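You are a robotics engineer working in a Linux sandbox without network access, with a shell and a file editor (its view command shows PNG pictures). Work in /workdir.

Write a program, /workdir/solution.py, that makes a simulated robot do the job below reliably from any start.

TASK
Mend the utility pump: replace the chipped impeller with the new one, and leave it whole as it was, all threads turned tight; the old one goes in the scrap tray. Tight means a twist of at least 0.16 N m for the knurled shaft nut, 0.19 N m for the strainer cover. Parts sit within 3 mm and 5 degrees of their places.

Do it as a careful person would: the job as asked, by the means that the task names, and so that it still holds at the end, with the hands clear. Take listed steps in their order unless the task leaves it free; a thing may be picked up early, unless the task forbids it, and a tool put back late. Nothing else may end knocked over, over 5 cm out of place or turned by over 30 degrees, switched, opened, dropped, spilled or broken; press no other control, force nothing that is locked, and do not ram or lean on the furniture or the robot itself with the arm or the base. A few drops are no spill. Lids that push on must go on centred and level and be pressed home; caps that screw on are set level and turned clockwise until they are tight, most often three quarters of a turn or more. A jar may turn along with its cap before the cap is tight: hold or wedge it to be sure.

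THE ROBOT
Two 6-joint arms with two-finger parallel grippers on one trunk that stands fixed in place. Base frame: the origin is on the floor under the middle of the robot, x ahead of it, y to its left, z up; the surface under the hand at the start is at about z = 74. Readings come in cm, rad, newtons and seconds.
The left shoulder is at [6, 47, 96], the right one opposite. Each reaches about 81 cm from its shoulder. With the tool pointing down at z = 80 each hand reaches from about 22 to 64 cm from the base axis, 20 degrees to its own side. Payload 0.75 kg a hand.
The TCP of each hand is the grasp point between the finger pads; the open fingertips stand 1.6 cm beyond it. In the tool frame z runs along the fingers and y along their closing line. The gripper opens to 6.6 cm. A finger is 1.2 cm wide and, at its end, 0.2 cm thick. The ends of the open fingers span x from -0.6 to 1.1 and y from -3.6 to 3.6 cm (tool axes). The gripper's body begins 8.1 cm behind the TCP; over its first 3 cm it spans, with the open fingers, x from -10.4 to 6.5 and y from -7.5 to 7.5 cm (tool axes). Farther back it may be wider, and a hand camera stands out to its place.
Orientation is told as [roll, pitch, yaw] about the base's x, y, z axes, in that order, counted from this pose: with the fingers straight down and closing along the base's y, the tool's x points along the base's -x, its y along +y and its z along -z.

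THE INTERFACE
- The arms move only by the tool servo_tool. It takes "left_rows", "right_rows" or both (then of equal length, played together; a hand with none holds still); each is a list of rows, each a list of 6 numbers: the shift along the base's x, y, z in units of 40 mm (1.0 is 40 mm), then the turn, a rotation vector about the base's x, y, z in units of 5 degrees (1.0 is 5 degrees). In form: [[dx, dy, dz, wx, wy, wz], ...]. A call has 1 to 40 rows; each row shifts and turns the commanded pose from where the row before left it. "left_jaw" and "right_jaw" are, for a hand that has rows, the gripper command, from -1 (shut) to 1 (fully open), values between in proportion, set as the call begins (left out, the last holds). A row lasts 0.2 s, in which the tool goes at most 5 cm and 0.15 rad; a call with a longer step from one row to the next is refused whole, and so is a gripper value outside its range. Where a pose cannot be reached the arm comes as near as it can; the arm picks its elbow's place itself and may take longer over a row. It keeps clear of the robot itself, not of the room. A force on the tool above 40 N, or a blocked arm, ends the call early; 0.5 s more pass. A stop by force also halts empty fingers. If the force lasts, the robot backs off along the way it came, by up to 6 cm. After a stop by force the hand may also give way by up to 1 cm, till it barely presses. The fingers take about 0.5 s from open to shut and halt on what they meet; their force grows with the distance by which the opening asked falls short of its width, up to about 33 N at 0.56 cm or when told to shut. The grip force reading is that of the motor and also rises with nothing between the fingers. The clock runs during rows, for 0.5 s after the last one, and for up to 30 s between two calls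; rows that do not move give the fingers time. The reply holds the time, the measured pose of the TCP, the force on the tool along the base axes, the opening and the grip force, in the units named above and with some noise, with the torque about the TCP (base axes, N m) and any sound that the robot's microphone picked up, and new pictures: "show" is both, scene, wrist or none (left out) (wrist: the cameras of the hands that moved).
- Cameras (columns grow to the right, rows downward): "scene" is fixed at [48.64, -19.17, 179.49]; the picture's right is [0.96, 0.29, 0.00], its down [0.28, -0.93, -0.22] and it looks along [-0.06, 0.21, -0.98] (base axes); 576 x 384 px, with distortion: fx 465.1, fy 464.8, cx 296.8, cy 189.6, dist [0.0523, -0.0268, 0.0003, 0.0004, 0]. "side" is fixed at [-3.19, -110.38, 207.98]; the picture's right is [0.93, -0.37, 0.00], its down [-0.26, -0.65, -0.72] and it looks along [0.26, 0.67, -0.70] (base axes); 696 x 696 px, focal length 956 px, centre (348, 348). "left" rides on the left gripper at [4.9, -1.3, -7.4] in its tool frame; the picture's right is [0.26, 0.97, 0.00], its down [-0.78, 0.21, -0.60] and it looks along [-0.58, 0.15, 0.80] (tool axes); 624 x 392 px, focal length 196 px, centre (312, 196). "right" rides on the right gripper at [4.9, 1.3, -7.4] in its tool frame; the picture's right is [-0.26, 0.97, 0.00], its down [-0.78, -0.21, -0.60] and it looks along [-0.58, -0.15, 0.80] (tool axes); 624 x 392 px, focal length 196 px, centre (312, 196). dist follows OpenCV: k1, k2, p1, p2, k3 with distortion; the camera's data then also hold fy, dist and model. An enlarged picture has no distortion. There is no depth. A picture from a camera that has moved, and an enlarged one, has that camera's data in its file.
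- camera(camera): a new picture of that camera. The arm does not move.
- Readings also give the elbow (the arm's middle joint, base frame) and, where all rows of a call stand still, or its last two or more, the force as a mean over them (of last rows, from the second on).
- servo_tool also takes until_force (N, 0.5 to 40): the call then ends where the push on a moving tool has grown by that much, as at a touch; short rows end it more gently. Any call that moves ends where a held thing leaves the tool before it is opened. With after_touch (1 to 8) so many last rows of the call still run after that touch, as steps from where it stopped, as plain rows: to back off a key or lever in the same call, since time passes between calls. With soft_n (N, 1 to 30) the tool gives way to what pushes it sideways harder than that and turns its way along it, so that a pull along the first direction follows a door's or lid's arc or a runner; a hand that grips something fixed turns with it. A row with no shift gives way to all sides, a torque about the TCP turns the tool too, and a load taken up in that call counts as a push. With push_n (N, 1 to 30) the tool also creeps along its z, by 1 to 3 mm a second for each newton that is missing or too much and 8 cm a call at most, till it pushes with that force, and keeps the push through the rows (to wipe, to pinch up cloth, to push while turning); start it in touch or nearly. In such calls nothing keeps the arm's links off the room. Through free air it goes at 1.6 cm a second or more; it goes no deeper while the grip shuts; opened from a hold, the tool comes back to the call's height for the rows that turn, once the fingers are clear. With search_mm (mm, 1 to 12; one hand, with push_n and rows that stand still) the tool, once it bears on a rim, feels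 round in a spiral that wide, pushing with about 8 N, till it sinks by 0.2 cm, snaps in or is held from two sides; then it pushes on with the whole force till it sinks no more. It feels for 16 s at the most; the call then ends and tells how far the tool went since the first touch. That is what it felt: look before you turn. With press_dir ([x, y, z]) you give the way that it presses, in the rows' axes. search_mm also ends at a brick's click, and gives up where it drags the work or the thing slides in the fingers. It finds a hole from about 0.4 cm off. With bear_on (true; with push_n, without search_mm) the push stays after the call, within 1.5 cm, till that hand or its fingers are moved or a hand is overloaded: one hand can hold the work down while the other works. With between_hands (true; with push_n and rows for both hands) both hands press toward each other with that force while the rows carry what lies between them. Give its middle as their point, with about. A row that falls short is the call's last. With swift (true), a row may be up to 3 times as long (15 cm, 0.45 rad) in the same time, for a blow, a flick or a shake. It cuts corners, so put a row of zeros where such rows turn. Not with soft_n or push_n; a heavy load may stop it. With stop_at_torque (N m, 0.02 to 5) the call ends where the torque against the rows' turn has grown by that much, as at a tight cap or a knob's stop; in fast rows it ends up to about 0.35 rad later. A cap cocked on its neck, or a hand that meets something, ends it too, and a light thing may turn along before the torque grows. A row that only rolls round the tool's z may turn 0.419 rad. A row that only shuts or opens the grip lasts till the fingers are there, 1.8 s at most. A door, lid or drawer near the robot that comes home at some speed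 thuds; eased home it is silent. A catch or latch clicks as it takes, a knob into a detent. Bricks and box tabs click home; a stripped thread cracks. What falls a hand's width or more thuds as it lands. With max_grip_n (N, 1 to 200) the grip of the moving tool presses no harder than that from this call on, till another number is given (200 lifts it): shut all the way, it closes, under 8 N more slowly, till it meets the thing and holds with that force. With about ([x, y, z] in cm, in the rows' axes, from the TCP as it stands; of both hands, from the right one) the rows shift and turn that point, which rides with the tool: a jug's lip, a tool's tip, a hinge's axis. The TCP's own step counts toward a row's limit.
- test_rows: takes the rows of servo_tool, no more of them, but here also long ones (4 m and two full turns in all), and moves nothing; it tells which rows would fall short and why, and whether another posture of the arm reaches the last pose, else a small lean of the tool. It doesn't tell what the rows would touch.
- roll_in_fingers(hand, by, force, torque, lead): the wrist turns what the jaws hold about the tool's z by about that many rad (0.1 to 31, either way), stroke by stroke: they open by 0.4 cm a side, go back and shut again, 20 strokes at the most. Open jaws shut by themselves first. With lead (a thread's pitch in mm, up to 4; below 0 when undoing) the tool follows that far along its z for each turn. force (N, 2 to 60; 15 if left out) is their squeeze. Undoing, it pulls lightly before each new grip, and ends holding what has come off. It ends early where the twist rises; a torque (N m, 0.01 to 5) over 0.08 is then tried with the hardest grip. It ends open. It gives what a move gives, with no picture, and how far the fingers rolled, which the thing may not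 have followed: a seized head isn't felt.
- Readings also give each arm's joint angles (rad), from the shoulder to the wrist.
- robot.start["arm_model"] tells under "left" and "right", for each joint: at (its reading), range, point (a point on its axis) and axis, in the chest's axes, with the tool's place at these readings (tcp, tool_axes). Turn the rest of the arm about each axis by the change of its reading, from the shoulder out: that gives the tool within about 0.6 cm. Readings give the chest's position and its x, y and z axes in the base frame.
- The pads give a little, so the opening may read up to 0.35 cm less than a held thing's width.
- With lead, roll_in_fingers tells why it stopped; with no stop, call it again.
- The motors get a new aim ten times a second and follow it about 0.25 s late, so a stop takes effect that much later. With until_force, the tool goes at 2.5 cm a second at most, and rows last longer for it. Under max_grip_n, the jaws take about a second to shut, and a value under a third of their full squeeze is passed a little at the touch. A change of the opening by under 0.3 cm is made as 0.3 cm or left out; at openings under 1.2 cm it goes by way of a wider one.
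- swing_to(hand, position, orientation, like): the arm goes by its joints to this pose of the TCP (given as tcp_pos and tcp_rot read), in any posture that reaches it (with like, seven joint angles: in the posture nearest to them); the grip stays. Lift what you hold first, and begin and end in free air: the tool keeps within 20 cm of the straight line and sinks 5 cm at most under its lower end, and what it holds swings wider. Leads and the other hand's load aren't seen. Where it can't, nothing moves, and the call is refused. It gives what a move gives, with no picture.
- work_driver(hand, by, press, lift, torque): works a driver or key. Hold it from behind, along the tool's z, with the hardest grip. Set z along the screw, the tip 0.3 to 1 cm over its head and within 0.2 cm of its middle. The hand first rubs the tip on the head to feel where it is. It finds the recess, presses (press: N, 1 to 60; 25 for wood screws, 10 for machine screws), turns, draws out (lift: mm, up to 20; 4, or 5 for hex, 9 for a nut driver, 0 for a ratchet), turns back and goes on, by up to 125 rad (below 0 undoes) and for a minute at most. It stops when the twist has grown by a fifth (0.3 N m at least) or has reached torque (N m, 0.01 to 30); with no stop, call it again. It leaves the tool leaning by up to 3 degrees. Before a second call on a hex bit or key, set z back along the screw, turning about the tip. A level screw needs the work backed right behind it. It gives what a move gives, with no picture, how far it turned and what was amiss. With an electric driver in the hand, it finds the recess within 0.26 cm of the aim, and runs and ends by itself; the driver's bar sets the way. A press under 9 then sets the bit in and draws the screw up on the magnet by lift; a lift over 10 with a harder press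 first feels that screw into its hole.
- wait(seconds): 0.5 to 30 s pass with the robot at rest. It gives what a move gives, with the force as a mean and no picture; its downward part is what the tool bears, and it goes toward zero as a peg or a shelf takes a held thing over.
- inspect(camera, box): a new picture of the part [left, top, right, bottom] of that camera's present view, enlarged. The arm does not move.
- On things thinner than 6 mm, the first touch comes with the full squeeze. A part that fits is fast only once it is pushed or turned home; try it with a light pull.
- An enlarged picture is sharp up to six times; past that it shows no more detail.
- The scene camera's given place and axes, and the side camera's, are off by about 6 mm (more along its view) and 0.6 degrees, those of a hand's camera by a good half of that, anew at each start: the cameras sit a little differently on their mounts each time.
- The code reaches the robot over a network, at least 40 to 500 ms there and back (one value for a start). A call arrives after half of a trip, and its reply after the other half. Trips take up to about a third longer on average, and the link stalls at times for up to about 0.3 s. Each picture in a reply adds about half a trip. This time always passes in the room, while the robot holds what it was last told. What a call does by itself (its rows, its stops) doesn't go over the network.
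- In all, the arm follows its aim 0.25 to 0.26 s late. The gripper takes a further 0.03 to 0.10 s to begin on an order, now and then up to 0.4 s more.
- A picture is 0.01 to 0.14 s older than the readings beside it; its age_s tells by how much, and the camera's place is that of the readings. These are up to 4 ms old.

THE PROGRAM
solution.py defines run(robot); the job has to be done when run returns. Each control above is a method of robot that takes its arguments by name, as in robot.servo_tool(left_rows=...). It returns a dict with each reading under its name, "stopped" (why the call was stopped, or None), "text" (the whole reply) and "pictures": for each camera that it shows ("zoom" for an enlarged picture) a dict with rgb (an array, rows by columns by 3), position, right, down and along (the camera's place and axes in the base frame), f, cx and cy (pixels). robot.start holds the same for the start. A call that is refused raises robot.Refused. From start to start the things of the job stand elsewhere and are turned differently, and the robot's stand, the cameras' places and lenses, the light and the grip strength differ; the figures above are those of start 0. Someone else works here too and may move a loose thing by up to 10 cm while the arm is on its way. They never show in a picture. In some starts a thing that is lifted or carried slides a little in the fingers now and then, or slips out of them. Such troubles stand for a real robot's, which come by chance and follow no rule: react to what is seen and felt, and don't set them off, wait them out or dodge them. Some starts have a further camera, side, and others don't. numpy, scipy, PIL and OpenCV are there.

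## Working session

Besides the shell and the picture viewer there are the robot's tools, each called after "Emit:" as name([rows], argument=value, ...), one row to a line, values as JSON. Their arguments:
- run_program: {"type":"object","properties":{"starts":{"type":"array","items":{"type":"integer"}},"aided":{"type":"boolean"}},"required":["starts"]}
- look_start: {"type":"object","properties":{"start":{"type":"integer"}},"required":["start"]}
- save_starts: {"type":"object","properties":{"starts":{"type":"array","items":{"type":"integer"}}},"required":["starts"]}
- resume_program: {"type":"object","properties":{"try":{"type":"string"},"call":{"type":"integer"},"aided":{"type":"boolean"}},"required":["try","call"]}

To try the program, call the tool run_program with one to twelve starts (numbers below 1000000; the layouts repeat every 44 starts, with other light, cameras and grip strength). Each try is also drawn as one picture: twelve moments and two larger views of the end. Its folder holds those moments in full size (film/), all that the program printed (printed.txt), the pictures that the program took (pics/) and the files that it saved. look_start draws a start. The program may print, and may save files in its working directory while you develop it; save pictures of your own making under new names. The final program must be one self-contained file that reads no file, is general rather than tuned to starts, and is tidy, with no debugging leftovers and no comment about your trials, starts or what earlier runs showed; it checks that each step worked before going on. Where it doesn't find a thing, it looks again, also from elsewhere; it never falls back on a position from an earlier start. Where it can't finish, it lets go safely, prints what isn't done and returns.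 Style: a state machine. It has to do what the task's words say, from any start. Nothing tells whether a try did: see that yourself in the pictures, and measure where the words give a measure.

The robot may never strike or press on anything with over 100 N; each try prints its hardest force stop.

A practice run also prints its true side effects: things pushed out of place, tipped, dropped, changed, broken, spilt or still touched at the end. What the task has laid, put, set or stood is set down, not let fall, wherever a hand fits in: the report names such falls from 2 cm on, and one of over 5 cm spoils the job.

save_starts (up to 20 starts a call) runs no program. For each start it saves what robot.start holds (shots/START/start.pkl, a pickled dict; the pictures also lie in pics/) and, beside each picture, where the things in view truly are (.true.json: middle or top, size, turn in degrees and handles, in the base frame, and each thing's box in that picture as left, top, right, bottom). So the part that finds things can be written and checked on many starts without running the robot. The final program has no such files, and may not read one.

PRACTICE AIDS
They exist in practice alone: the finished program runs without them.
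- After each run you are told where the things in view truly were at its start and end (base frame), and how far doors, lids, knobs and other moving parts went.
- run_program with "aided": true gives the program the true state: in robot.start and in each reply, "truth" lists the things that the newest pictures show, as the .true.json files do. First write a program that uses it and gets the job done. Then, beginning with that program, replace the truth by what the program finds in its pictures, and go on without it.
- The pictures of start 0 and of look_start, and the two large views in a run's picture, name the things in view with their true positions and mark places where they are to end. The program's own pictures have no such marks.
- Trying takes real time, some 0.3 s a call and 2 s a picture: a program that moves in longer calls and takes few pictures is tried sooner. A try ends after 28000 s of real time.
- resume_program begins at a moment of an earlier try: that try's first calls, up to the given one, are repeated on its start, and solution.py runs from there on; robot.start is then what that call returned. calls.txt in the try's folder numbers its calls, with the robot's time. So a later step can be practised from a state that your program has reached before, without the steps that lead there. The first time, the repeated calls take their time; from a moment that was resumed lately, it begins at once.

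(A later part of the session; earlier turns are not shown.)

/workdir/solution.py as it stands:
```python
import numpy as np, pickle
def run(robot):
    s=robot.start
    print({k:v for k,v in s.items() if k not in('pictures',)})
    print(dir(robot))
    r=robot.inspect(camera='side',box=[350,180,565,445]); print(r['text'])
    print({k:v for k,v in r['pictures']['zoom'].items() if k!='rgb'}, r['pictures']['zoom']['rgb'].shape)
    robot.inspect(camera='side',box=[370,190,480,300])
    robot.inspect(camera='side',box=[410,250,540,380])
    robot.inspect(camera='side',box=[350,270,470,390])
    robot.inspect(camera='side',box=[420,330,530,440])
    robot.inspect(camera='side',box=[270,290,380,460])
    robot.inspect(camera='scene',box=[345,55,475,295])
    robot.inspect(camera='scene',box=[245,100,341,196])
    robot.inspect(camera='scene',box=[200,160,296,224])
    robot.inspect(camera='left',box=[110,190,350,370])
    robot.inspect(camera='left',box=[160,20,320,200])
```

View /workdir/ov.png

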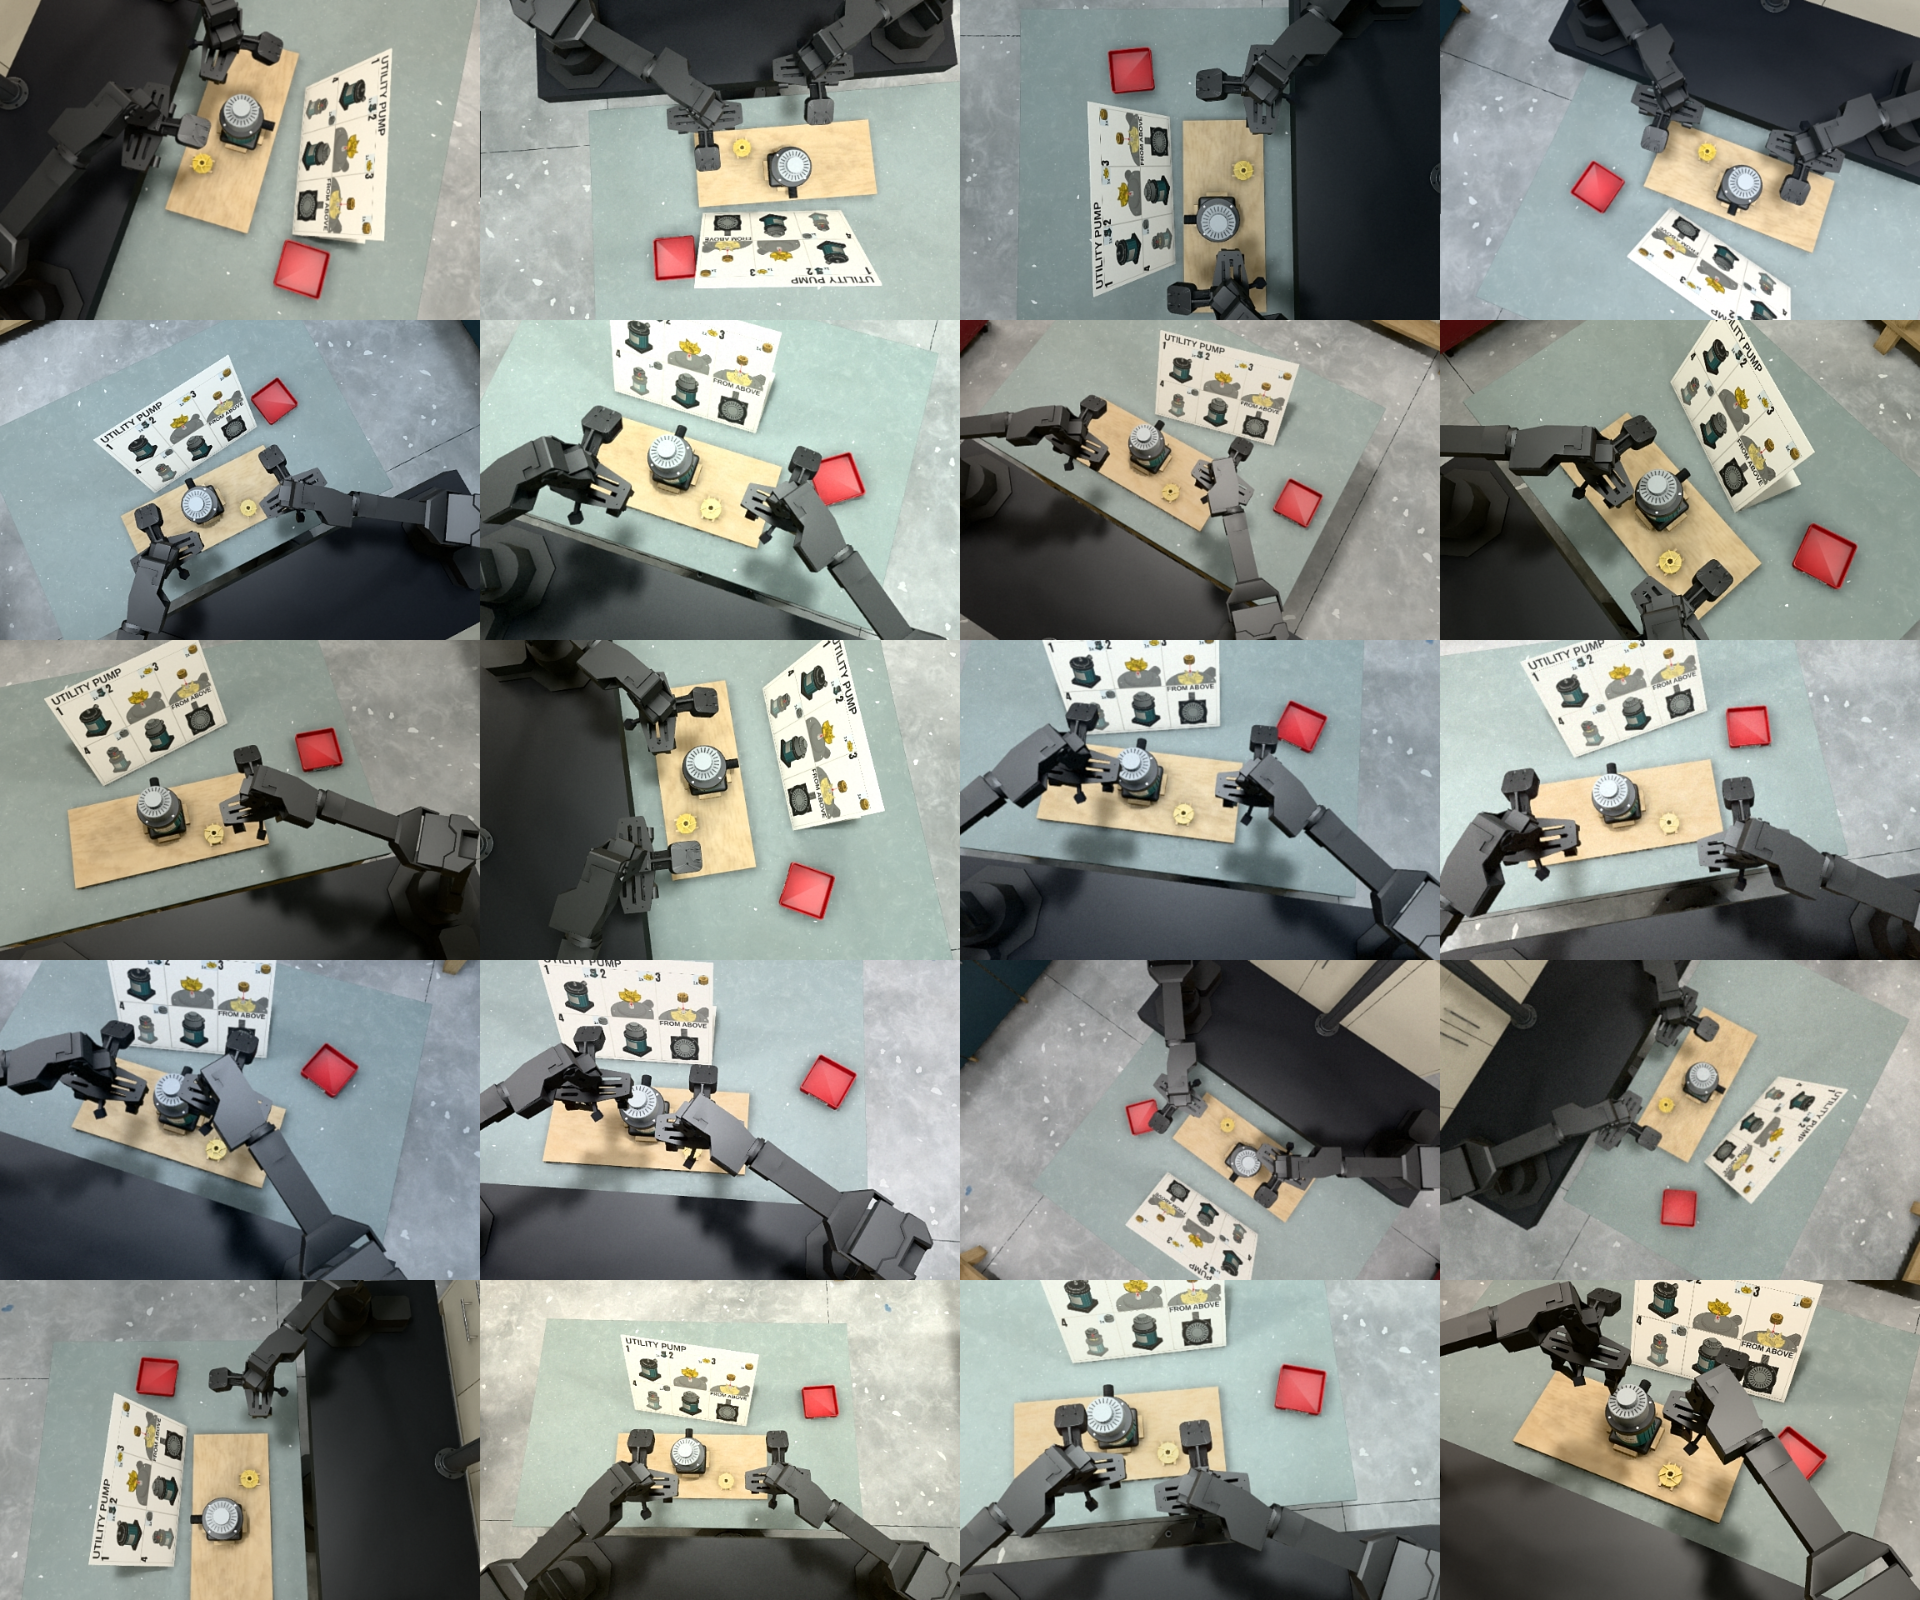

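```bash
mkdir -p /workdir/dev; cd /workdir; cat > dev/xlib.py <<'E'
import numpy as np, pickle, cv2
from scipy.spatial.transform import Rotation as Rot
np.set_printoptions(precision=3, suppress=True, linewidth=200)
R0=np.diag([-1.,1,-1])
def rpy(r): return Rot.from_euler('xyz',r).as_matrix()@R0
def to_rpy(R): return Rot.from_matrix(R@R0).as_euler('xyz')
def Rz(a): return Rot.from_rotvec([0,0,a]).as_matrix()
def rv(R): return Rot.from_matrix(R).as_rotvec()
class X:
    def __init__(s,robot):
        s.r=robot; s.last=robot.start; s.log=[]; s.n=0
        s.truth={t['name']:t for t in robot.start.get('truth',[])}
    def call(s,name,tag='',**k):
        r=getattr(s.r,name)(**k); s.n+=1
        if 'left_tcp_pos' in r or 'right_tcp_pos' in r: s.last={**s.last,**r}
        for t in r.get('truth',[]): s.truth[t['name']]=t
        s.log.append(dict(n=s.n,name=name,tag=tag,k=k,r={a:b for a,b in r.items() if a!='pictures'},last={a:b for a,b in s.last.items() if a not in('pictures','truth','text')},pics={c:{a:b for a,b in p.items() if a!='rgb'} for c,p in r.get('pictures',{}).items()}))
        return r
    def save(s): pickle.dump(s.log,open('log.pkl','wb'))
    def pose(s,h): return np.array(s.last[h+'_tcp_pos']), rpy(s.last[h+'_tcp_rot'])
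    def show(s,h,tag=''):
        l=s.last
        print(s.n,tag,'t',l['t'],h[0],l[h+'_tcp_pos'],l[h+'_tcp_rot'],'F',l[h+'_ft_force'],'M',l[h+'_moment'],'w',l[h+'_gripper_width'],l[h+'_grip_force'],l.get('stopped') or '')
    def rel(s,h,d,w=(0,0,0),step=2.0,astep=0.1,still=0,tag='',**k):
        d=np.array(d,float);w=np.array(w,float)
        n=max(1,int(np.ceil(max(np.linalg.norm(d)/step,np.linalg.norm(w)/astep))))
        rows=[list(d/n/4)+list(np.degrees(w)/n/5)]*n+[[0]*6]*still
        if 'jaw' in k: k[h+'_jaw']=k.pop('jaw')
        r=s.call('servo_tool',tag=tag,**{h+'_rows':rows},**k); s.show(h,tag); return r
    def go(s,h,p,R,it=2,**k):
        for i in range(it):
            p0,R_=s.pose(h)
            r=s.rel(h,np.array(p)-p0,rv(R@R_.T),**k)
        return r
    def zoom(s,cam,box,tag=''):
        return s.call('inspect',tag=tag,camera=cam,box=[int(round(b)) for b in box])['pictures']['zoom']
    def pic(s,cam,tag=''):
        return s.call('camera',tag=tag,camera=cam)['pictures'][cam]
E
cat > dev/mk.sh <<'E'
#!/bin/bash
cd /workdir; cat dev/xlib.py "$@" > solution.py
E
chmod +x dev/mk.sh
cat > dev/e1.py <<'E'
def run(robot):
    x=X(robot); c=np.array(x.truth['strainer cover']['centre'])
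    h='left'
    x.show('left'); x.show('right')
    r=x.rel('left',[0,0,0]); print(r['text']); print(list(r))
    x.rel('left',[0,0,0])
    x.go('right',[30,-35,105],R0,it=1,step=3)
    x.go(h,[c[0],c[1],100],R0,it=4)
    x.pic(h,'a')
    x.zoom(h,[192,40,432,191])
    x.go(h,[c[0],c[1],96.5],R0,it=3)
    x.pic(h,'b')
    for yaw in (0.8,-0.8,-1.6,-2.4):
        x.go(h,[c[0],c[1],96.5],Rz(yaw)@R0,it=2)
        x.pic(h,'yaw')
    x.go(h,[c[0],c[1],96.5],R0,it=2)
    for j in (0.5,0,-0.5,-1):
        x.rel(h,[0,0,0],jaw=j,still=2)
        x.pic(h,'jaw')
    x.zoom(h,[260,130,364,195])
    x.pic('side')
    x.save()
E
dev/mk.sh dev/e1.py
```

```text
(no output)
```

Emit:
run_program(starts=[0], aided=true)

```text
start 0: the program ran to its end; ended at 38 s after 37 calls; force stops 0; side effects: none; picture: runs/003_start0/film.png
truly, at the start (base frame, cm): new impeller middle [31.0, -2.5, 76.9], turned -90.0 degrees; strainer cover middle [38.5, 10.0, 90.3], turned -90.0 degrees; scrap tray inside top [63.9, -21.5, 74.4], turned -91.0 degrees; utility pump middle [40.0, 10.0, 83.0], turned -90.0 degrees; pump repair board middle [36.5, 10.0, 75.5], turned -90.0 degrees; leaflet middle [65.4, 8.5, 87.3], turned -80.0 degrees
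truly, at the end (base frame, cm): new impeller middle [31.0, -2.5, 76.9], turned -90.0 degrees; strainer cover middle [38.5, 10.0, 90.3], turned -90.0 degrees; scrap tray inside top [63.9, -21.5, 74.4], turned -91.0 degrees; utility pump middle [40.0, 10.0, 83.0], turned -90.0 degrees; pump repair board middle [36.5, 10.0, 75.5], turned -90.0 degrees; leaflet middle [65.4, 8.5, 87.3], turned -80.0 degrees
32.67, 13.6, 104.08] [0.019, 0.014, -0.004] F [-2.0, 2.1, -2.0] M [0.15, 0.0, -0.03] w 6.59 0.0 
3  t 4.2 r [29.95, -35.15, 105.18] [0.009, 0.007, -0.003] F [5.7, 3.7, 3.4] M [-0.12, 0.1, -0.09] w 6.59 0.0 
4  t 5.6 l [38.23, 10.0, 99.91] [0.005, 0.003, 0.002] F [-9.2, 9.5, -3.6] M [0.08, -0.02, 0.07] w 6.59 0.0 
5  t 6.4 l [38.6, 9.89, 99.89] [-0.007, -0.002, 0.002] F [-2.3, 0.8, -0.1] M [0.09, 0.04, 0.11] w 6.59 0.1 
6  t 7.2 l [38.51, 10.03, 99.91] [-0.002, 0.004, 0.002] F [-5.6, 5.7, -2.5] M [-0.14, 0.0, 0.08] w 6.59 0.1 
7  t 8.0 l [38.57, 10.16, 99.99] [0.004, 0.0, 0.002] F [-7.4, 7.8, -3.8] M [-0.15, -0.04, 0.04] w 6.59 0.0 
10  t 9.2 l [38.69, 10.02, 97.11] [-0.005, -0.007, 0.0] F [1.7, -3.0, 3.4] M [0.04, 0.11, 0.06] w 6.59 0.1 
11  t 10.0 l [38.59, 10.09, 96.58] [-0.003, -0.004, 0.0] F [-1.3, 1.4, 1.7] M [-0.02, -0.15, 0.07] w 6.59 0.1 
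12  t 10.8 l [38.57, 10.09, 96.53] [-0.003, -0.004, -0.002] F [0.3, 0.3, 3.3] M [0.13, 0.03, 0.1] w 6.59 0.1 
14  t 13.3 l [38.32, 10.01, 96.1] [0.01, -0.007, 0.794] F [1.1, 0.5, 1.5] M [0.09, 0.0, -0.09] w 6.59 0.0 
15  t 14.1 l [38.3, 10.0, 96.1] [0.011, -0.007, 0.801] F [-3.1, 4.2, -1.6] M [0.02, -0.08, -0.09] w 6.59 0.2 
17  t 18.2 l [38.28, 9.77, 96.83] [-0.025, 0.029, -0.796] F [-6.0, 4.8, -1.3] M [0.09, 0.02, 0.07] w 6.59 0.1 
18  t 19.1 l [38.69, 9.95, 95.89] [-0.004, 0.016, -0.807] F [6.6, -8.8, 0.6] M [-0.01, 0.14, 0.04] w 6.59 0.0 
20  t 21.4 l [38.35, 10.04, 96.04] [-0.026, 0.002, -1.59] F [6.8, -8.5, -1.1] M [0.1, 0.05, 0.08] w 6.59 0.1 
21  t 22.1 l [38.6, 10.03, 96.59] [-0.007, -0.009, -1.606] F [8.6, -9.5, -0.6] M [0.06, 0.11, 0.07] w 6.59 0.1 
23  t 24.5 l [38.4, 10.04, 97.06] [-0.001, -0.028, -2.404] F [-5.3, 5.3, -3.3] M [-0.02, -0.1, 0.09] w 6.59 0.0 
24  t 25.2 l [38.93, 10.16, 97.05] [0.01, -0.003, -2.396] F [3.8, -2.5, 2.9] M [0.01, 0.14, -0.05] w 6.59 0.1 
26  t 30.8 l [38.35, 9.95, 96.51] [0.04, 0.014, -0.007] F [-1.8, 1.0, 0.1] M [0.09, 0.0, -0.1] w 6.59 0.0 
27  t 31.5 l [38.25, 9.67, 95.54] [0.019, 0.01, -0.002] F [9.9, -11.4, 0.6] M [0.09, 0.01, -0.02] w 6.59 0.1 
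28  t 32.9 l [38.17, 9.65, 95.62] [0.016, 0.014, -0.002] F [4.5, -5.7, -0.6] M [0.01, -0.16, -0.04] w 5.0 0.1 
30  t 34.4 l [38.19, 9.65, 95.64] [0.014, 0.012, 0.0] F [7.4, -8.9, 0.2] M [0.04, 0.09, -0.15] w 3.29 0.1 
32  t 35.9 l [38.2, 9.65, 95.65] [0.014, 0.012, 0.0] F [7.3, -8.2, 0.2] M [0.03, 0.13, -0.06] w 1.7 0.1 
34  t 37.4 l [38.21, 9.65, 95.67] [0.014, 0.012, 0.0] F [6.8, -9.4, 0.3] M [0.09, 0.13, 0.05] w 0.0 26.1
```

```bash
cd /workdir; head -32 runs/003_start0/printed.txt; ls runs/003_start0 runs/003_start0/pics | grep -v json; cat > dev/mont.py <<'E'
import sys,cv2,numpy as np
out=sys.argv[1]; nc=int(sys.argv[2]); W=int(sys.argv[3]); fs=sys.argv[4:]
ims=[]
for f in fs:
    im=cv2.imread(f); H=int(W*392/624); s=min(W/im.shape[1],H/im.shape[0])
    im=cv2.resize(im,None,fx=s,fy=s,interpolation=cv2.INTER_AREA)
    o=np.zeros((H,W,3),np.uint8); o[:im.shape[0],:im.shape[1]]=im[:H,:W]
    lab=f.split('/'); lab=(lab[-3][:14]+' ' if len(lab)>2 else '')+lab[-1][:-4]
    cv2.putText(o,lab,(3,12),0,0.4,(0,0,0),3);cv2.putText(o,lab,(3,12),0,0.4,(0,255,255),1); ims.append(o)
while len(ims)%nc: ims.append(ims[0]*0)
cv2.imwrite(out,np.vstack([np.hstack(ims[k:k+nc]) for k in range(0,len(ims),nc)]))
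E
python3 dev/mont.py m.png 3 624 $(ls runs/003_start0/pics/*.png | grep -v 000_ | head -12)
```

```text
0  t 0.0 l [32.7, 13.55, 104.07] [0.017, 0.012, -0.003] F [-0.3, -0.2, 0.0] M [0.0, -0.06, -0.04] w 6.59 0.0 
0  t 0.0 r [27.92, -7.18, 108.39] [-0.016, 0.012, 0.005] F [0.3, 0.7, 0.0] M [0.05, 0.0, 0.0] w 6.59 0.1 
1  t 0.9 l [32.66, 13.6, 104.08] [0.019, 0.014, -0.004] F [-3.0, 3.1, -1.1] M [0.17, -0.01, 0.03] w 6.59 0.1 
t: 0.9
left_tcp_pos: [32.66, 13.6, 104.08]
left_tcp_rot: [0.019, 0.014, -0.004]
left_ft_force: [-3.0, 3.1, -1.1]
left_mean force: [-2.81, 4.06, -2.38]
left_moment: [0.17, -0.01, 0.03]
left_gripper_width: 6.59
left_grip_force: 0.1
left_joint angles: [0.897, 0.25, 0.0, 1.306, 0.0, 1.609, 0.894]
left_elbow: [14.2, 36.7, 123.59]
right_tcp_pos: [27.91, -7.18, 108.4]
right_tcp_rot: [-0.017, 0.012, 0.005]
right_ft_force: [-2.2, -3.8, -2.5]
right_mean force: [-2.14, -4.16, -3.22]
right_moment: [0.08, -0.08, 0.0]
right_gripper_width: 6.59
right_grip_force: 0.0
right_joint angles: [1.066, 0.377, 0.0, 0.969, 0.003, 1.817, 1.059]
right_elbow: [14.01, -32.5, 121.69]
left joints allow a turn about the tool's z of: [3.84, -2.094]
chest position: [0.01, 0.01, 96.01]
chest axes: [[1.0, 0.0, 0.0], [0.0, 1.0, 0.0], [0.0, 0.0, 1.0]]
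['stopped', 'text', 't', 'left_tcp_pos', 'left_tcp_rot', 'left_ft_force', 'left_mean force', 'left_moment', 'left_gripper_width', 'left_grip_force', 'left_joint angles', 'left_elbow', 'right_tcp_pos', 'right_tcp_rot', 'right_ft_force', 'right_mean force', 'right_moment', 'right_gripper_width', 'right_grip_force', 'right_joint angles', 'right_elbow', "left joints allow a turn about the tool's z of", 'chest position', 'chest axes', 'truth', 'pictures']
2  t 1.7 l [32.67, 13.6, 104.08] [0.019, 0.014, -0.004] F [-2.0, 2.1, -2.0] M [0.15, 0.0, -0.03] w 6.59 0.0 
3  t 4.2 r [29.95, -35.15, 105.18] [0.009, 0.007, -0.003] F [5.7, 3.7, 3.4] M [-0.12, 0.1, -0.09] w 6.59 0.0 
4  t 5.6 l [38.23, 10.0, 99.91] [0.005, 0.003, 0.002] F [-9.2, 9.5, -3.6] M [0.08, -0.02, 0.07] w 6.59 0.0 
5  t 6.4 l [38.6, 9.89, 99.89] [-0.007, -0.002, 0.002] F [-2.3, 0.8, -0.1] M [0.09, 0.04, 0.11] w 6.59 0.1 
6  t 7.2 l [38.51, 10.03, 99.91] [-0.002, 0.004, 0.002] F [-5.6, 5.7, -2.5] M [-0.14, 0.0, 0.08] w 6.59 0.1 
7  t 8.0 l [38.57, 10.16, 99.99] [0.004, 0.0, 0.002] F [-7.4, 7.8, -3.8] M [-0.15, -0.04, 0.04] w 6.59 0.0 
runs/003_start0:
calls.txt
film
film.png
log.pkl
pics
printed.txt
solution.py

runs/003_start0/pics:
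000_left.png
000_right.png
000_scene.png
000_side.png
009_left.png
010_zoom.png
015_left.png
018_left.png
022_left.png
025_left.png
029_left.png
034_left.png
036_left.png
039_left.png
041_left.png
042_zoom.png
043_side.png
```

View /workdir/m.png

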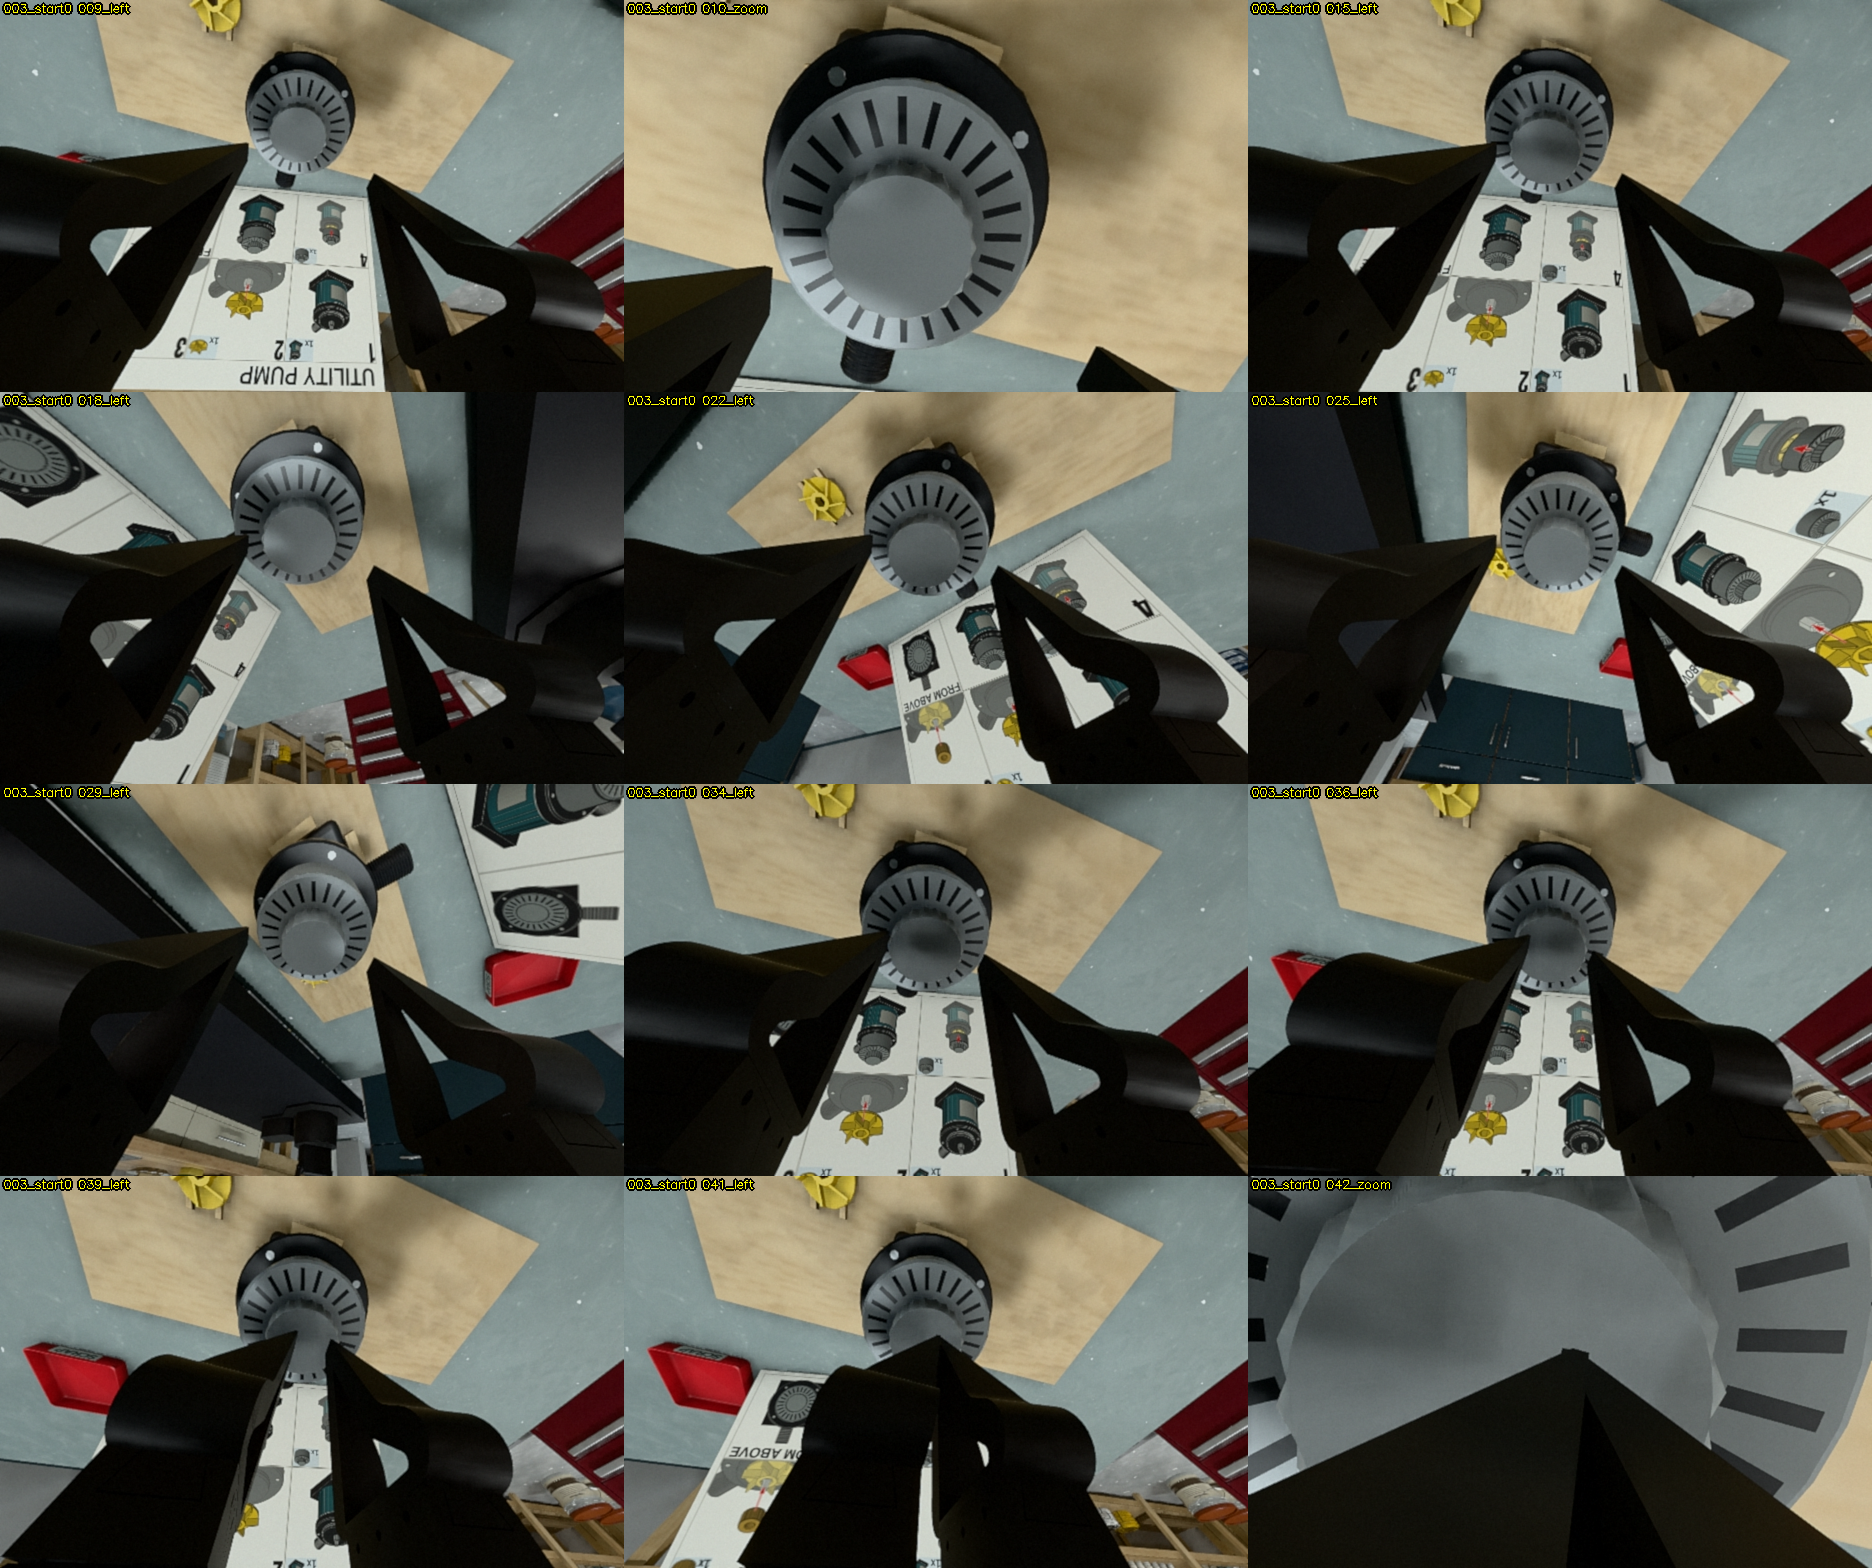

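```bash
cd /workdir; cat > dev/an.py <<'E'
import json,cv2,numpy as np,glob,pickle
from scipy.spatial.transform import Rotation as Rot
from scipy.optimize import least_squares
np.set_printoptions(precision=3, suppress=True, linewidth=200)
def load(f):
    p=json.load(open(f[:-4]+'.json')); p['rgb']=cv2.imread(f)[:,:,::-1].copy(); return p
def camR(p):
    R=np.array([p['right'],p['down'],p['along']]).T
    u,_,v=np.linalg.svd(R); return u@v
def proj(p,X,R=None,t=None):
    R=camR(p) if R is None else R; t=np.array(p['position']) if t is None else t
    q=(np.asarray(X)-t)@R
    return q[...,:2]/q[...,2:]*p['f']+[p['cx'],p['cy']]
E
cat > dev/a1.py <<'E'
from an import *
import sys
d='runs/003_start0/pics/'
def slots(p,c,show=None):
    g=cv2.cvtColor(p['rgb'],cv2.COLOR_RGB2GRAY).astype(np.float32)
    u=proj(p,c); s=p['f']/np.linalg.norm(c-p['position'])
    k=int(s*0.7)|1
    cl=cv2.morphologyEx(cv2.GaussianBlur(g,(0,0),0.6),cv2.MORPH_CLOSE,cv2.getStructuringElement(cv2.MORPH_ELLIPSE,(k,k)))
    dk=(cl-g)/(cl+5)
    n,lab,st,cen=cv2.connectedComponentsWithStats((dk>0.17).astype(np.uint8))
    out=[]
    for i in range(1,n):
        if 0.1*s*s<st[i,4]<0.5*s*s and np.linalg.norm(cen[i]-u)<5*s:
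            m=cv2.dilate((lab==i).astype(np.uint8),np.ones((3,3)))>0
            yy,xx=np.nonzero(m); w=np.clip(dk[m],0,0.3); out.append([np.sum(xx*w)/w.sum(),np.sum(yy*w)/w.sum()])
    return np.array(out)
c=np.array([38.5,10,91.6])
for f in ['009_left','010_zoom','015_left','018_left','022_left','025_left','029_left','034_left']:
    p=load(d+f+'.png'); S=slots(p,c)+0.5
    R=camR(p); t=np.array(p['position'])
    rays=np.c_[(S-[p['cx'],p['cy']])/p['f'],np.ones(len(S))]@R.T
    X=t+rays*((c[2]-t[2])/rays[:,2:])
    def cr(v): return np.linalg.norm(X[:,:2]-v[:2],axis=1)-v[2]
    v=least_squares(cr,[*X[:,:2].mean(0),3],loss='cauchy',f_scale=0.1).x
    ok=np.abs(cr(v))<0.2; X=X[ok]; S=S[ok]
    a=np.arctan2(X[:,1]-v[1],X[:,0]-v[0]); ph=np.angle(np.exp(24j*a).sum())/24
    k=np.round((a-ph)/np.radians(15)); A=k*np.radians(15)
    r=float(sys.argv[1])
    M=np.c_[r*np.cos(A),r*np.sin(A),0*A]+c
    def res(w): return (proj(p,M,Rot.from_rotvec(w[:3]).as_matrix()@R,t+w[3:])-S).ravel()
    o=least_squares(res,np.zeros(6),loss='soft_l1',f_scale=0.3); w=o.x
    Rc=Rot.from_rotvec(w[:3]).as_matrix()@R
    # tcp in the camera frame, nominal
    C=np.array([[0.26,0.97,0],[-0.78,0.21,-0.6],[-0.58,0.15,0.8]]).T; u,_,vv=np.linalg.svd(C); C=u@vv
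    tc=-C.T@np.array([4.9,-1.3,-7.4])
    print(f,len(S),'circle',v,'rot err',np.degrees(w[:3]),'cam err',w[3:],'tcp err',(t+w[3:]+Rc@tc)-(t+R@tc),'rms',np.sqrt(np.mean(o.fun**2)).round(2))
E
cd dev; sed -i "s#d='runs#d='../runs#" a1.py; python3 a1.py 3.1
```

```text
009_left 20 circle [39.127  9.314  3.194] rot err [-0.142  6.94   1.917] cam err [1.454 0.564 0.373] tcp err [ 0.477  0.692 -0.165] rms 0.36
010_zoom 22 circle [39.129  9.312  3.193] rot err [0.081 6.737 1.921] cam err [1.399 0.511 0.334] tcp err [ 0.449  0.67  -0.184] rms 0.68
015_left 19 circle [38.968  9.273  3.235] rot err [0.914 7.246 2.31 ] cam err [1.317 0.313 0.369] tcp err [ 0.29   0.613 -0.166] rms 0.44
018_left 18 circle [38.909  9.508  3.197] rot err [-4.413  6.646  2.084] cam err [1.241 1.465 0.434] tcp err [ 0.199  0.947 -0.119] rms 0.55
022_left 18 circle [38.798  9.198  3.224] rot err [4.053 4.758 2.67 ] cam err [ 0.654 -0.353  0.421] tcp err [ 0.114  0.379 -0.064] rms 0.53
025_left 18 circle [38.652  9.181  3.208] rot err [5.174 1.541 2.61 ] cam err [-0.076 -0.495  0.424] tcp err [-0.07   0.242 -0.023] rms 0.65
029_left 18 circle [38.679  9.379  3.105] rot err [0.749 2.976 2.028] cam err [ 0.309  0.534 -0.07 ] tcp err [0.081 0.532 0.016] rms 0.53
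034_left 20 circle [38.948  9.27   3.262] rot err [0.505 8.796 2.243] cam err [1.604 0.417 0.546] tcp err [ 0.35   0.649 -0.082] rms 0.61
```

```bash
cd /workdir/dev; cat >> an.py <<'E'
from scipy.ndimage import map_coordinates
def seg(a,b,n):
    a=np.array(a,float);b=np.array(b,float); s=((np.arange(n)+.5)/n)[:,None]
    return a+(b-a)*s, np.tile((b-a)/np.linalg.norm(b-a),(n,1))
def circ(r,z,n,a0=0,a1=2*np.pi):
    a=a0+(a1-a0)*(np.arange(n)+.5)/n
    return np.c_[r*np.cos(a),r*np.sin(a),0*a+z], np.c_[-np.sin(a),np.cos(a),0*a]
def cat(L): return tuple(np.concatenate(x) for x in zip(*L))
def search(img,u,n,rng,pol=0):
    s=np.arange(-rng-1,rng+1.01,0.5)
    tt=np.stack([-n[:,1],n[:,0]],1)
    pr=0
    for o in (-1,0,1):
        P=u[:,None]+s[None,:,None]*n[:,None]+o*tt[:,None]-0.5
        pr=pr+map_coordinates(img,[P[...,1],P[...,0]],order=1,mode='nearest')/3
    g=(pr[:,2:]-pr[:,:-2]); s=s[1:-1]
    g=np.abs(g) if pol==0 else g*pol
    k=np.clip(g.argmax(1),1,len(s)-2); i=np.arange(len(u))
    a,b,c=g[i,k-1],g[i,k],g[i,k+1]
    off=s[k]+0.5*np.clip(0.5*(a-c)/(a-2*b+c-1e-9),-1,1)
    return off,b
E
cat > a2.py <<'E'
from an import *
d='../runs/003_start0/pics/'
c=np.array([38.5,10,0])
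B=np.array([[25,-17,75.4],[48,-17,75.4],[48,37,75.4],[25,37,75.4]])
ims=[]
C=np.array([[0.26,0.97,0],[-0.78,0.21,-0.6],[-0.58,0.15,0.8]]).T; u,_,vv=np.linalg.svd(C); C=u@vv
tc=-C.T@np.array([4.9,-1.3,-7.4])
init={'009_left':[0,5,2],'015_left':[0,5,2],'018_left':[-3,5,2],'022_left':[3,4,2],'025_left':[4,1,2],'029_left':[3,-2,2],'034_left':[0,5,2]}
for f,w0 in init.items():
    p=load(d+f+'.png'); R=camR(p); t=np.array(p['position'])
    rgb=p['rgb'].astype(np.float32); g=cv2.GaussianBlur(rgb.mean(2),(0,0),0.7); wood=cv2.GaussianBlur(np.clip((rgb[...,0]-rgb[...,2])/(rgb.sum(2)+30)*300,-10,40),(0,0),0.7)
    tcp=t+R@tc
    def pose(w): 
        Q=Rot.from_rotvec(w[:3]).as_matrix(); return Q@R, tcp+w[3:6]+Q@(t-tcp)
    Pb,Tb=cat([seg(B[i],B[(i+1)%4],40) for i in range(4)])
    Pc,Tc=circ(5.6,87.2,80); Pc=Pc+c
    w=np.r_[np.radians(w0),0.2,0.6,0]
    for rng in (14,10,6,4,2,2):
        obs=[]
        for P,T,img,pol in((Pb,Tb,wood,0),(Pc,Tc,wood,0)):
            u=proj(p,P,*pose(w)); tt=proj(p,P+0.01*T,*pose(w))-u; tt/=np.linalg.norm(tt,axis=1)[:,None]; n=np.c_[-tt[:,1],tt[:,0]]
            off,s=search(img,u,n,rng,pol)
            ok=(s>6)&(u[:,0]>3)&(u[:,0]<620)&(u[:,1]>3)&(u[:,1]<388)
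            if P is Pb:
                for sg in(-1,1): ok&=map_coordinates(g,(u+n*(off+sg*3)[:,None]).T[::-1],order=1)>50
            obs.append((P[ok],(u+n*off[:,None])[ok],n[ok]))
        P,U,N=cat(obs)
        o=least_squares(lambda w:((proj(p,P,*pose(w))-U)*N).sum(1),w,loss='cauchy',f_scale=rng/5); w=o.x
    Rt=R@C.T
    print(f,len(P),'rot',np.degrees(w[:3]),'pos',w[3:],'| tool frame',np.degrees(Rt.T@w[:3]),Rt.T@w[3:],'med',np.median(abs(o.fun)).round(2))
    im=cv2.resize(p['rgb'][:,:,::-1],None,fx=1.5,fy=1.5)
    for P in (Pb,Pc,circ(2.1,93.4,40)[0]+c,circ(4.2,91.6,40)[0]+c):
        for u in proj(p,P,*pose(w)): cv2.circle(im,tuple((u*1.5).astype(int).clip(-9999,9999)),1,(0,0,255),-1)
    ims.append(im[:450])
cv2.imwrite('../m.png',np.vstack([np.hstack(ims[0:2]),np.hstack(ims[4:6])]))
E
python3 a2.py
```

```text
009_left 145 rot [-0.42   2.955  1.693] pos [-0.487  0.881  0.388] | tool frame [ 0.423  2.966 -1.673] [ 0.487  0.883 -0.381] med 0.24
015_left 126 rot [-0.371  3.097  1.998] pos [-0.421  0.853  0.403] | tool frame [ 0.374  3.094 -2.003] [ 0.422  0.851 -0.405] med 0.17
018_left 104 rot [-0.108  3.023  2.147] pos [-0.373  0.38   0.374] | tool frame [-2.105  2.209 -2.11 ] [-0.015  0.537 -0.368] med 0.15
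022_left 110 rot [-0.625  2.885  2.134] pos [-0.363  0.98   0.412] | tool frame [ 2.554  1.546 -2.087] [ 0.967  0.415 -0.395] med 0.22
025_left 107 rot [-0.545  2.663  2.066] pos [-0.279  1.025  0.426] | tool frame [ 2.63  -0.649 -2.079] [ 1.011 -0.318 -0.431] med 0.24
029_left 108 rot [-0.883  3.499  2.102] pos [0.218 1.049 0.345] | tool frame [ 1.72  -3.143 -2.146] [ 0.871 -0.619 -0.353] med 0.21
034_left 123 rot [0.195 3.28  2.119] pos [-0.235  0.384  0.425] | tool frame [-0.155  3.318 -2.062] [ 0.242  0.391 -0.414] med 0.13
```

View /workdir/m.png

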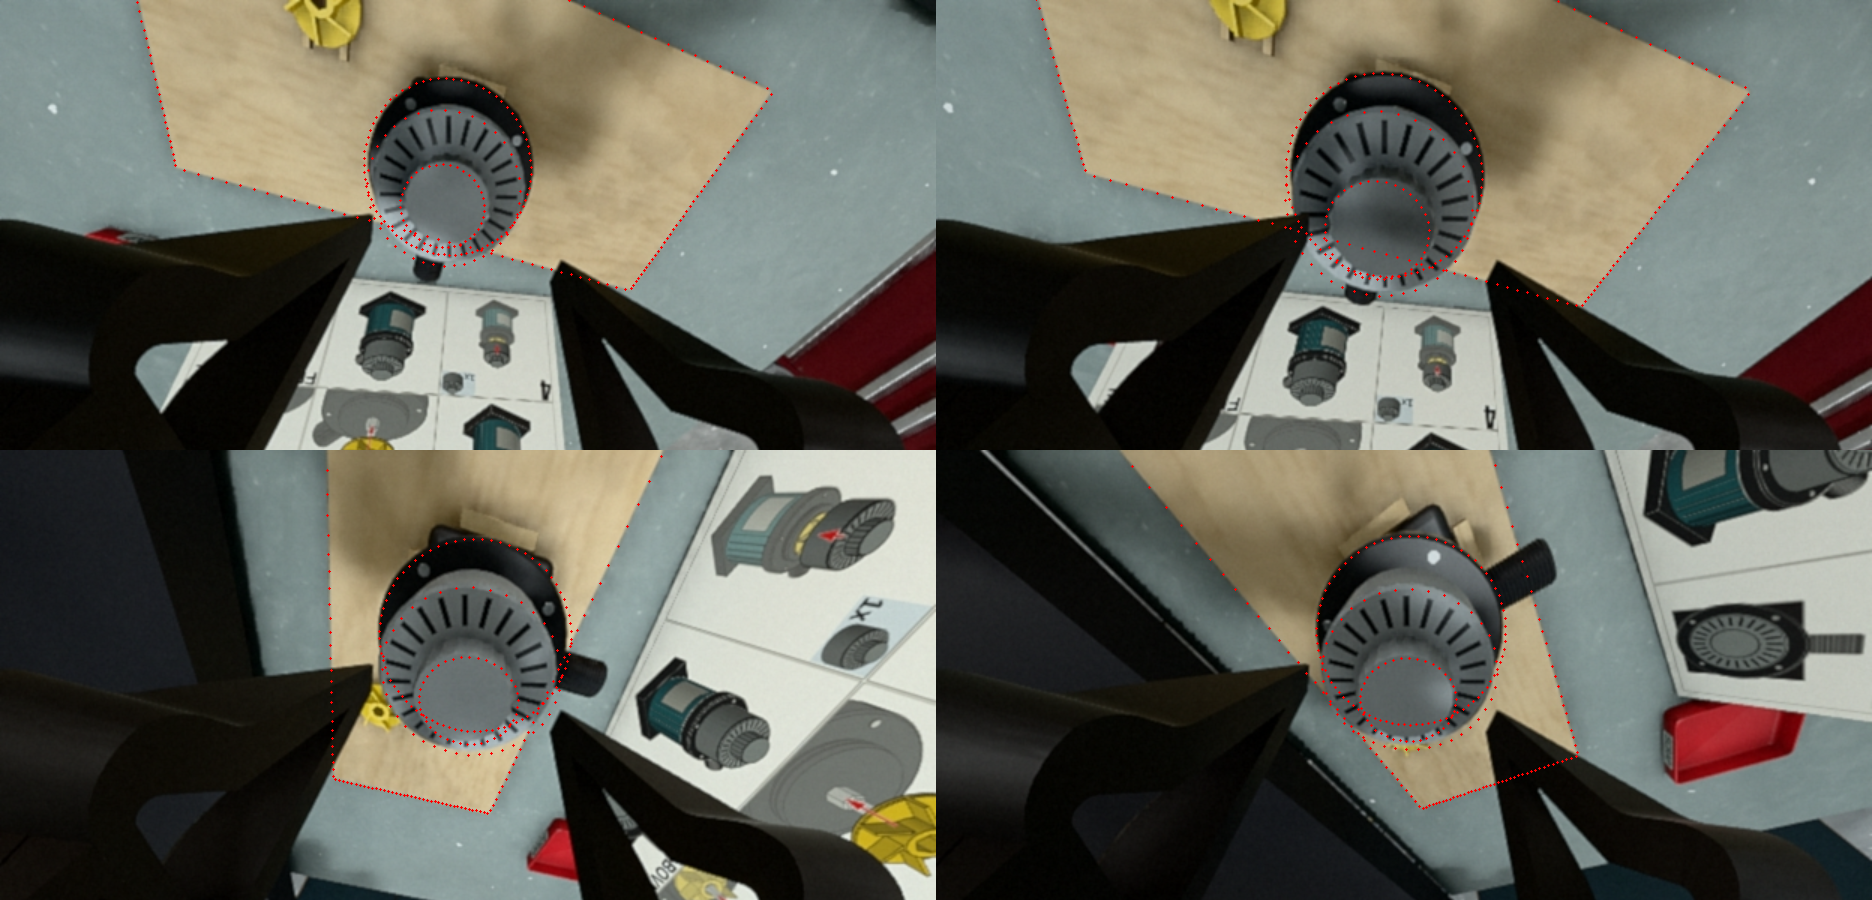

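```bash
cd /workdir; cat > dev/e2.py <<'E'
def run(robot):
    x=X(robot); c=np.array(x.truth['strainer cover']['centre'])
    h='left'
    x.go('right',[30,-35,105],R0,it=1,step=3)
    E=Rot.from_rotvec(np.radians([-0.4,3.0,2.1])).as_matrix(); d=np.array([-0.3,0.75,0.3])
    x.go(h,[c[0]-4,c[1]+18,100],R0,it=1,still=3)
    x.go(h,[c[0]-4,c[1]+18,84],R0,it=1,still=3)
    x.pic(h)
    x.zoom(h,[200,120,304,185]);x.zoom(h,[325,150,429,215])
    x.rel(h,[0,0,0],jaw=-0.7,still=4)
    x.zoom(h,[260,135,364,200])
    x.rel(h,[0,0,0],jaw=1,still=4)
    x.go(h,[c[0]-4,c[1]+18,100],R0,it=1,still=3)
    R=E.T@R0
    x.go(h,np.array([c[0],c[1],97])-d,R,it=2,still=3)
    x.pic(h)
    x.go(h,np.array([c[0],c[1],93.3])-d,R,it=2,still=3)
    x.pic(h)
    x.zoom('side',[270,260,380,370])
    x.rel(h,[0,0,0],jaw=-1,still=4,max_grip_n=15)
    x.pic(h)
    r=x.call('roll_in_fingers',hand=h,by=-12,force=25,lead=-3); print(r['text']); x.show(h)
    x.pic(h)
    x.zoom('side',[270,260,380,370])
    x.save()
E
dev/mk.sh dev/e2.py
```

```text
(no output)
```

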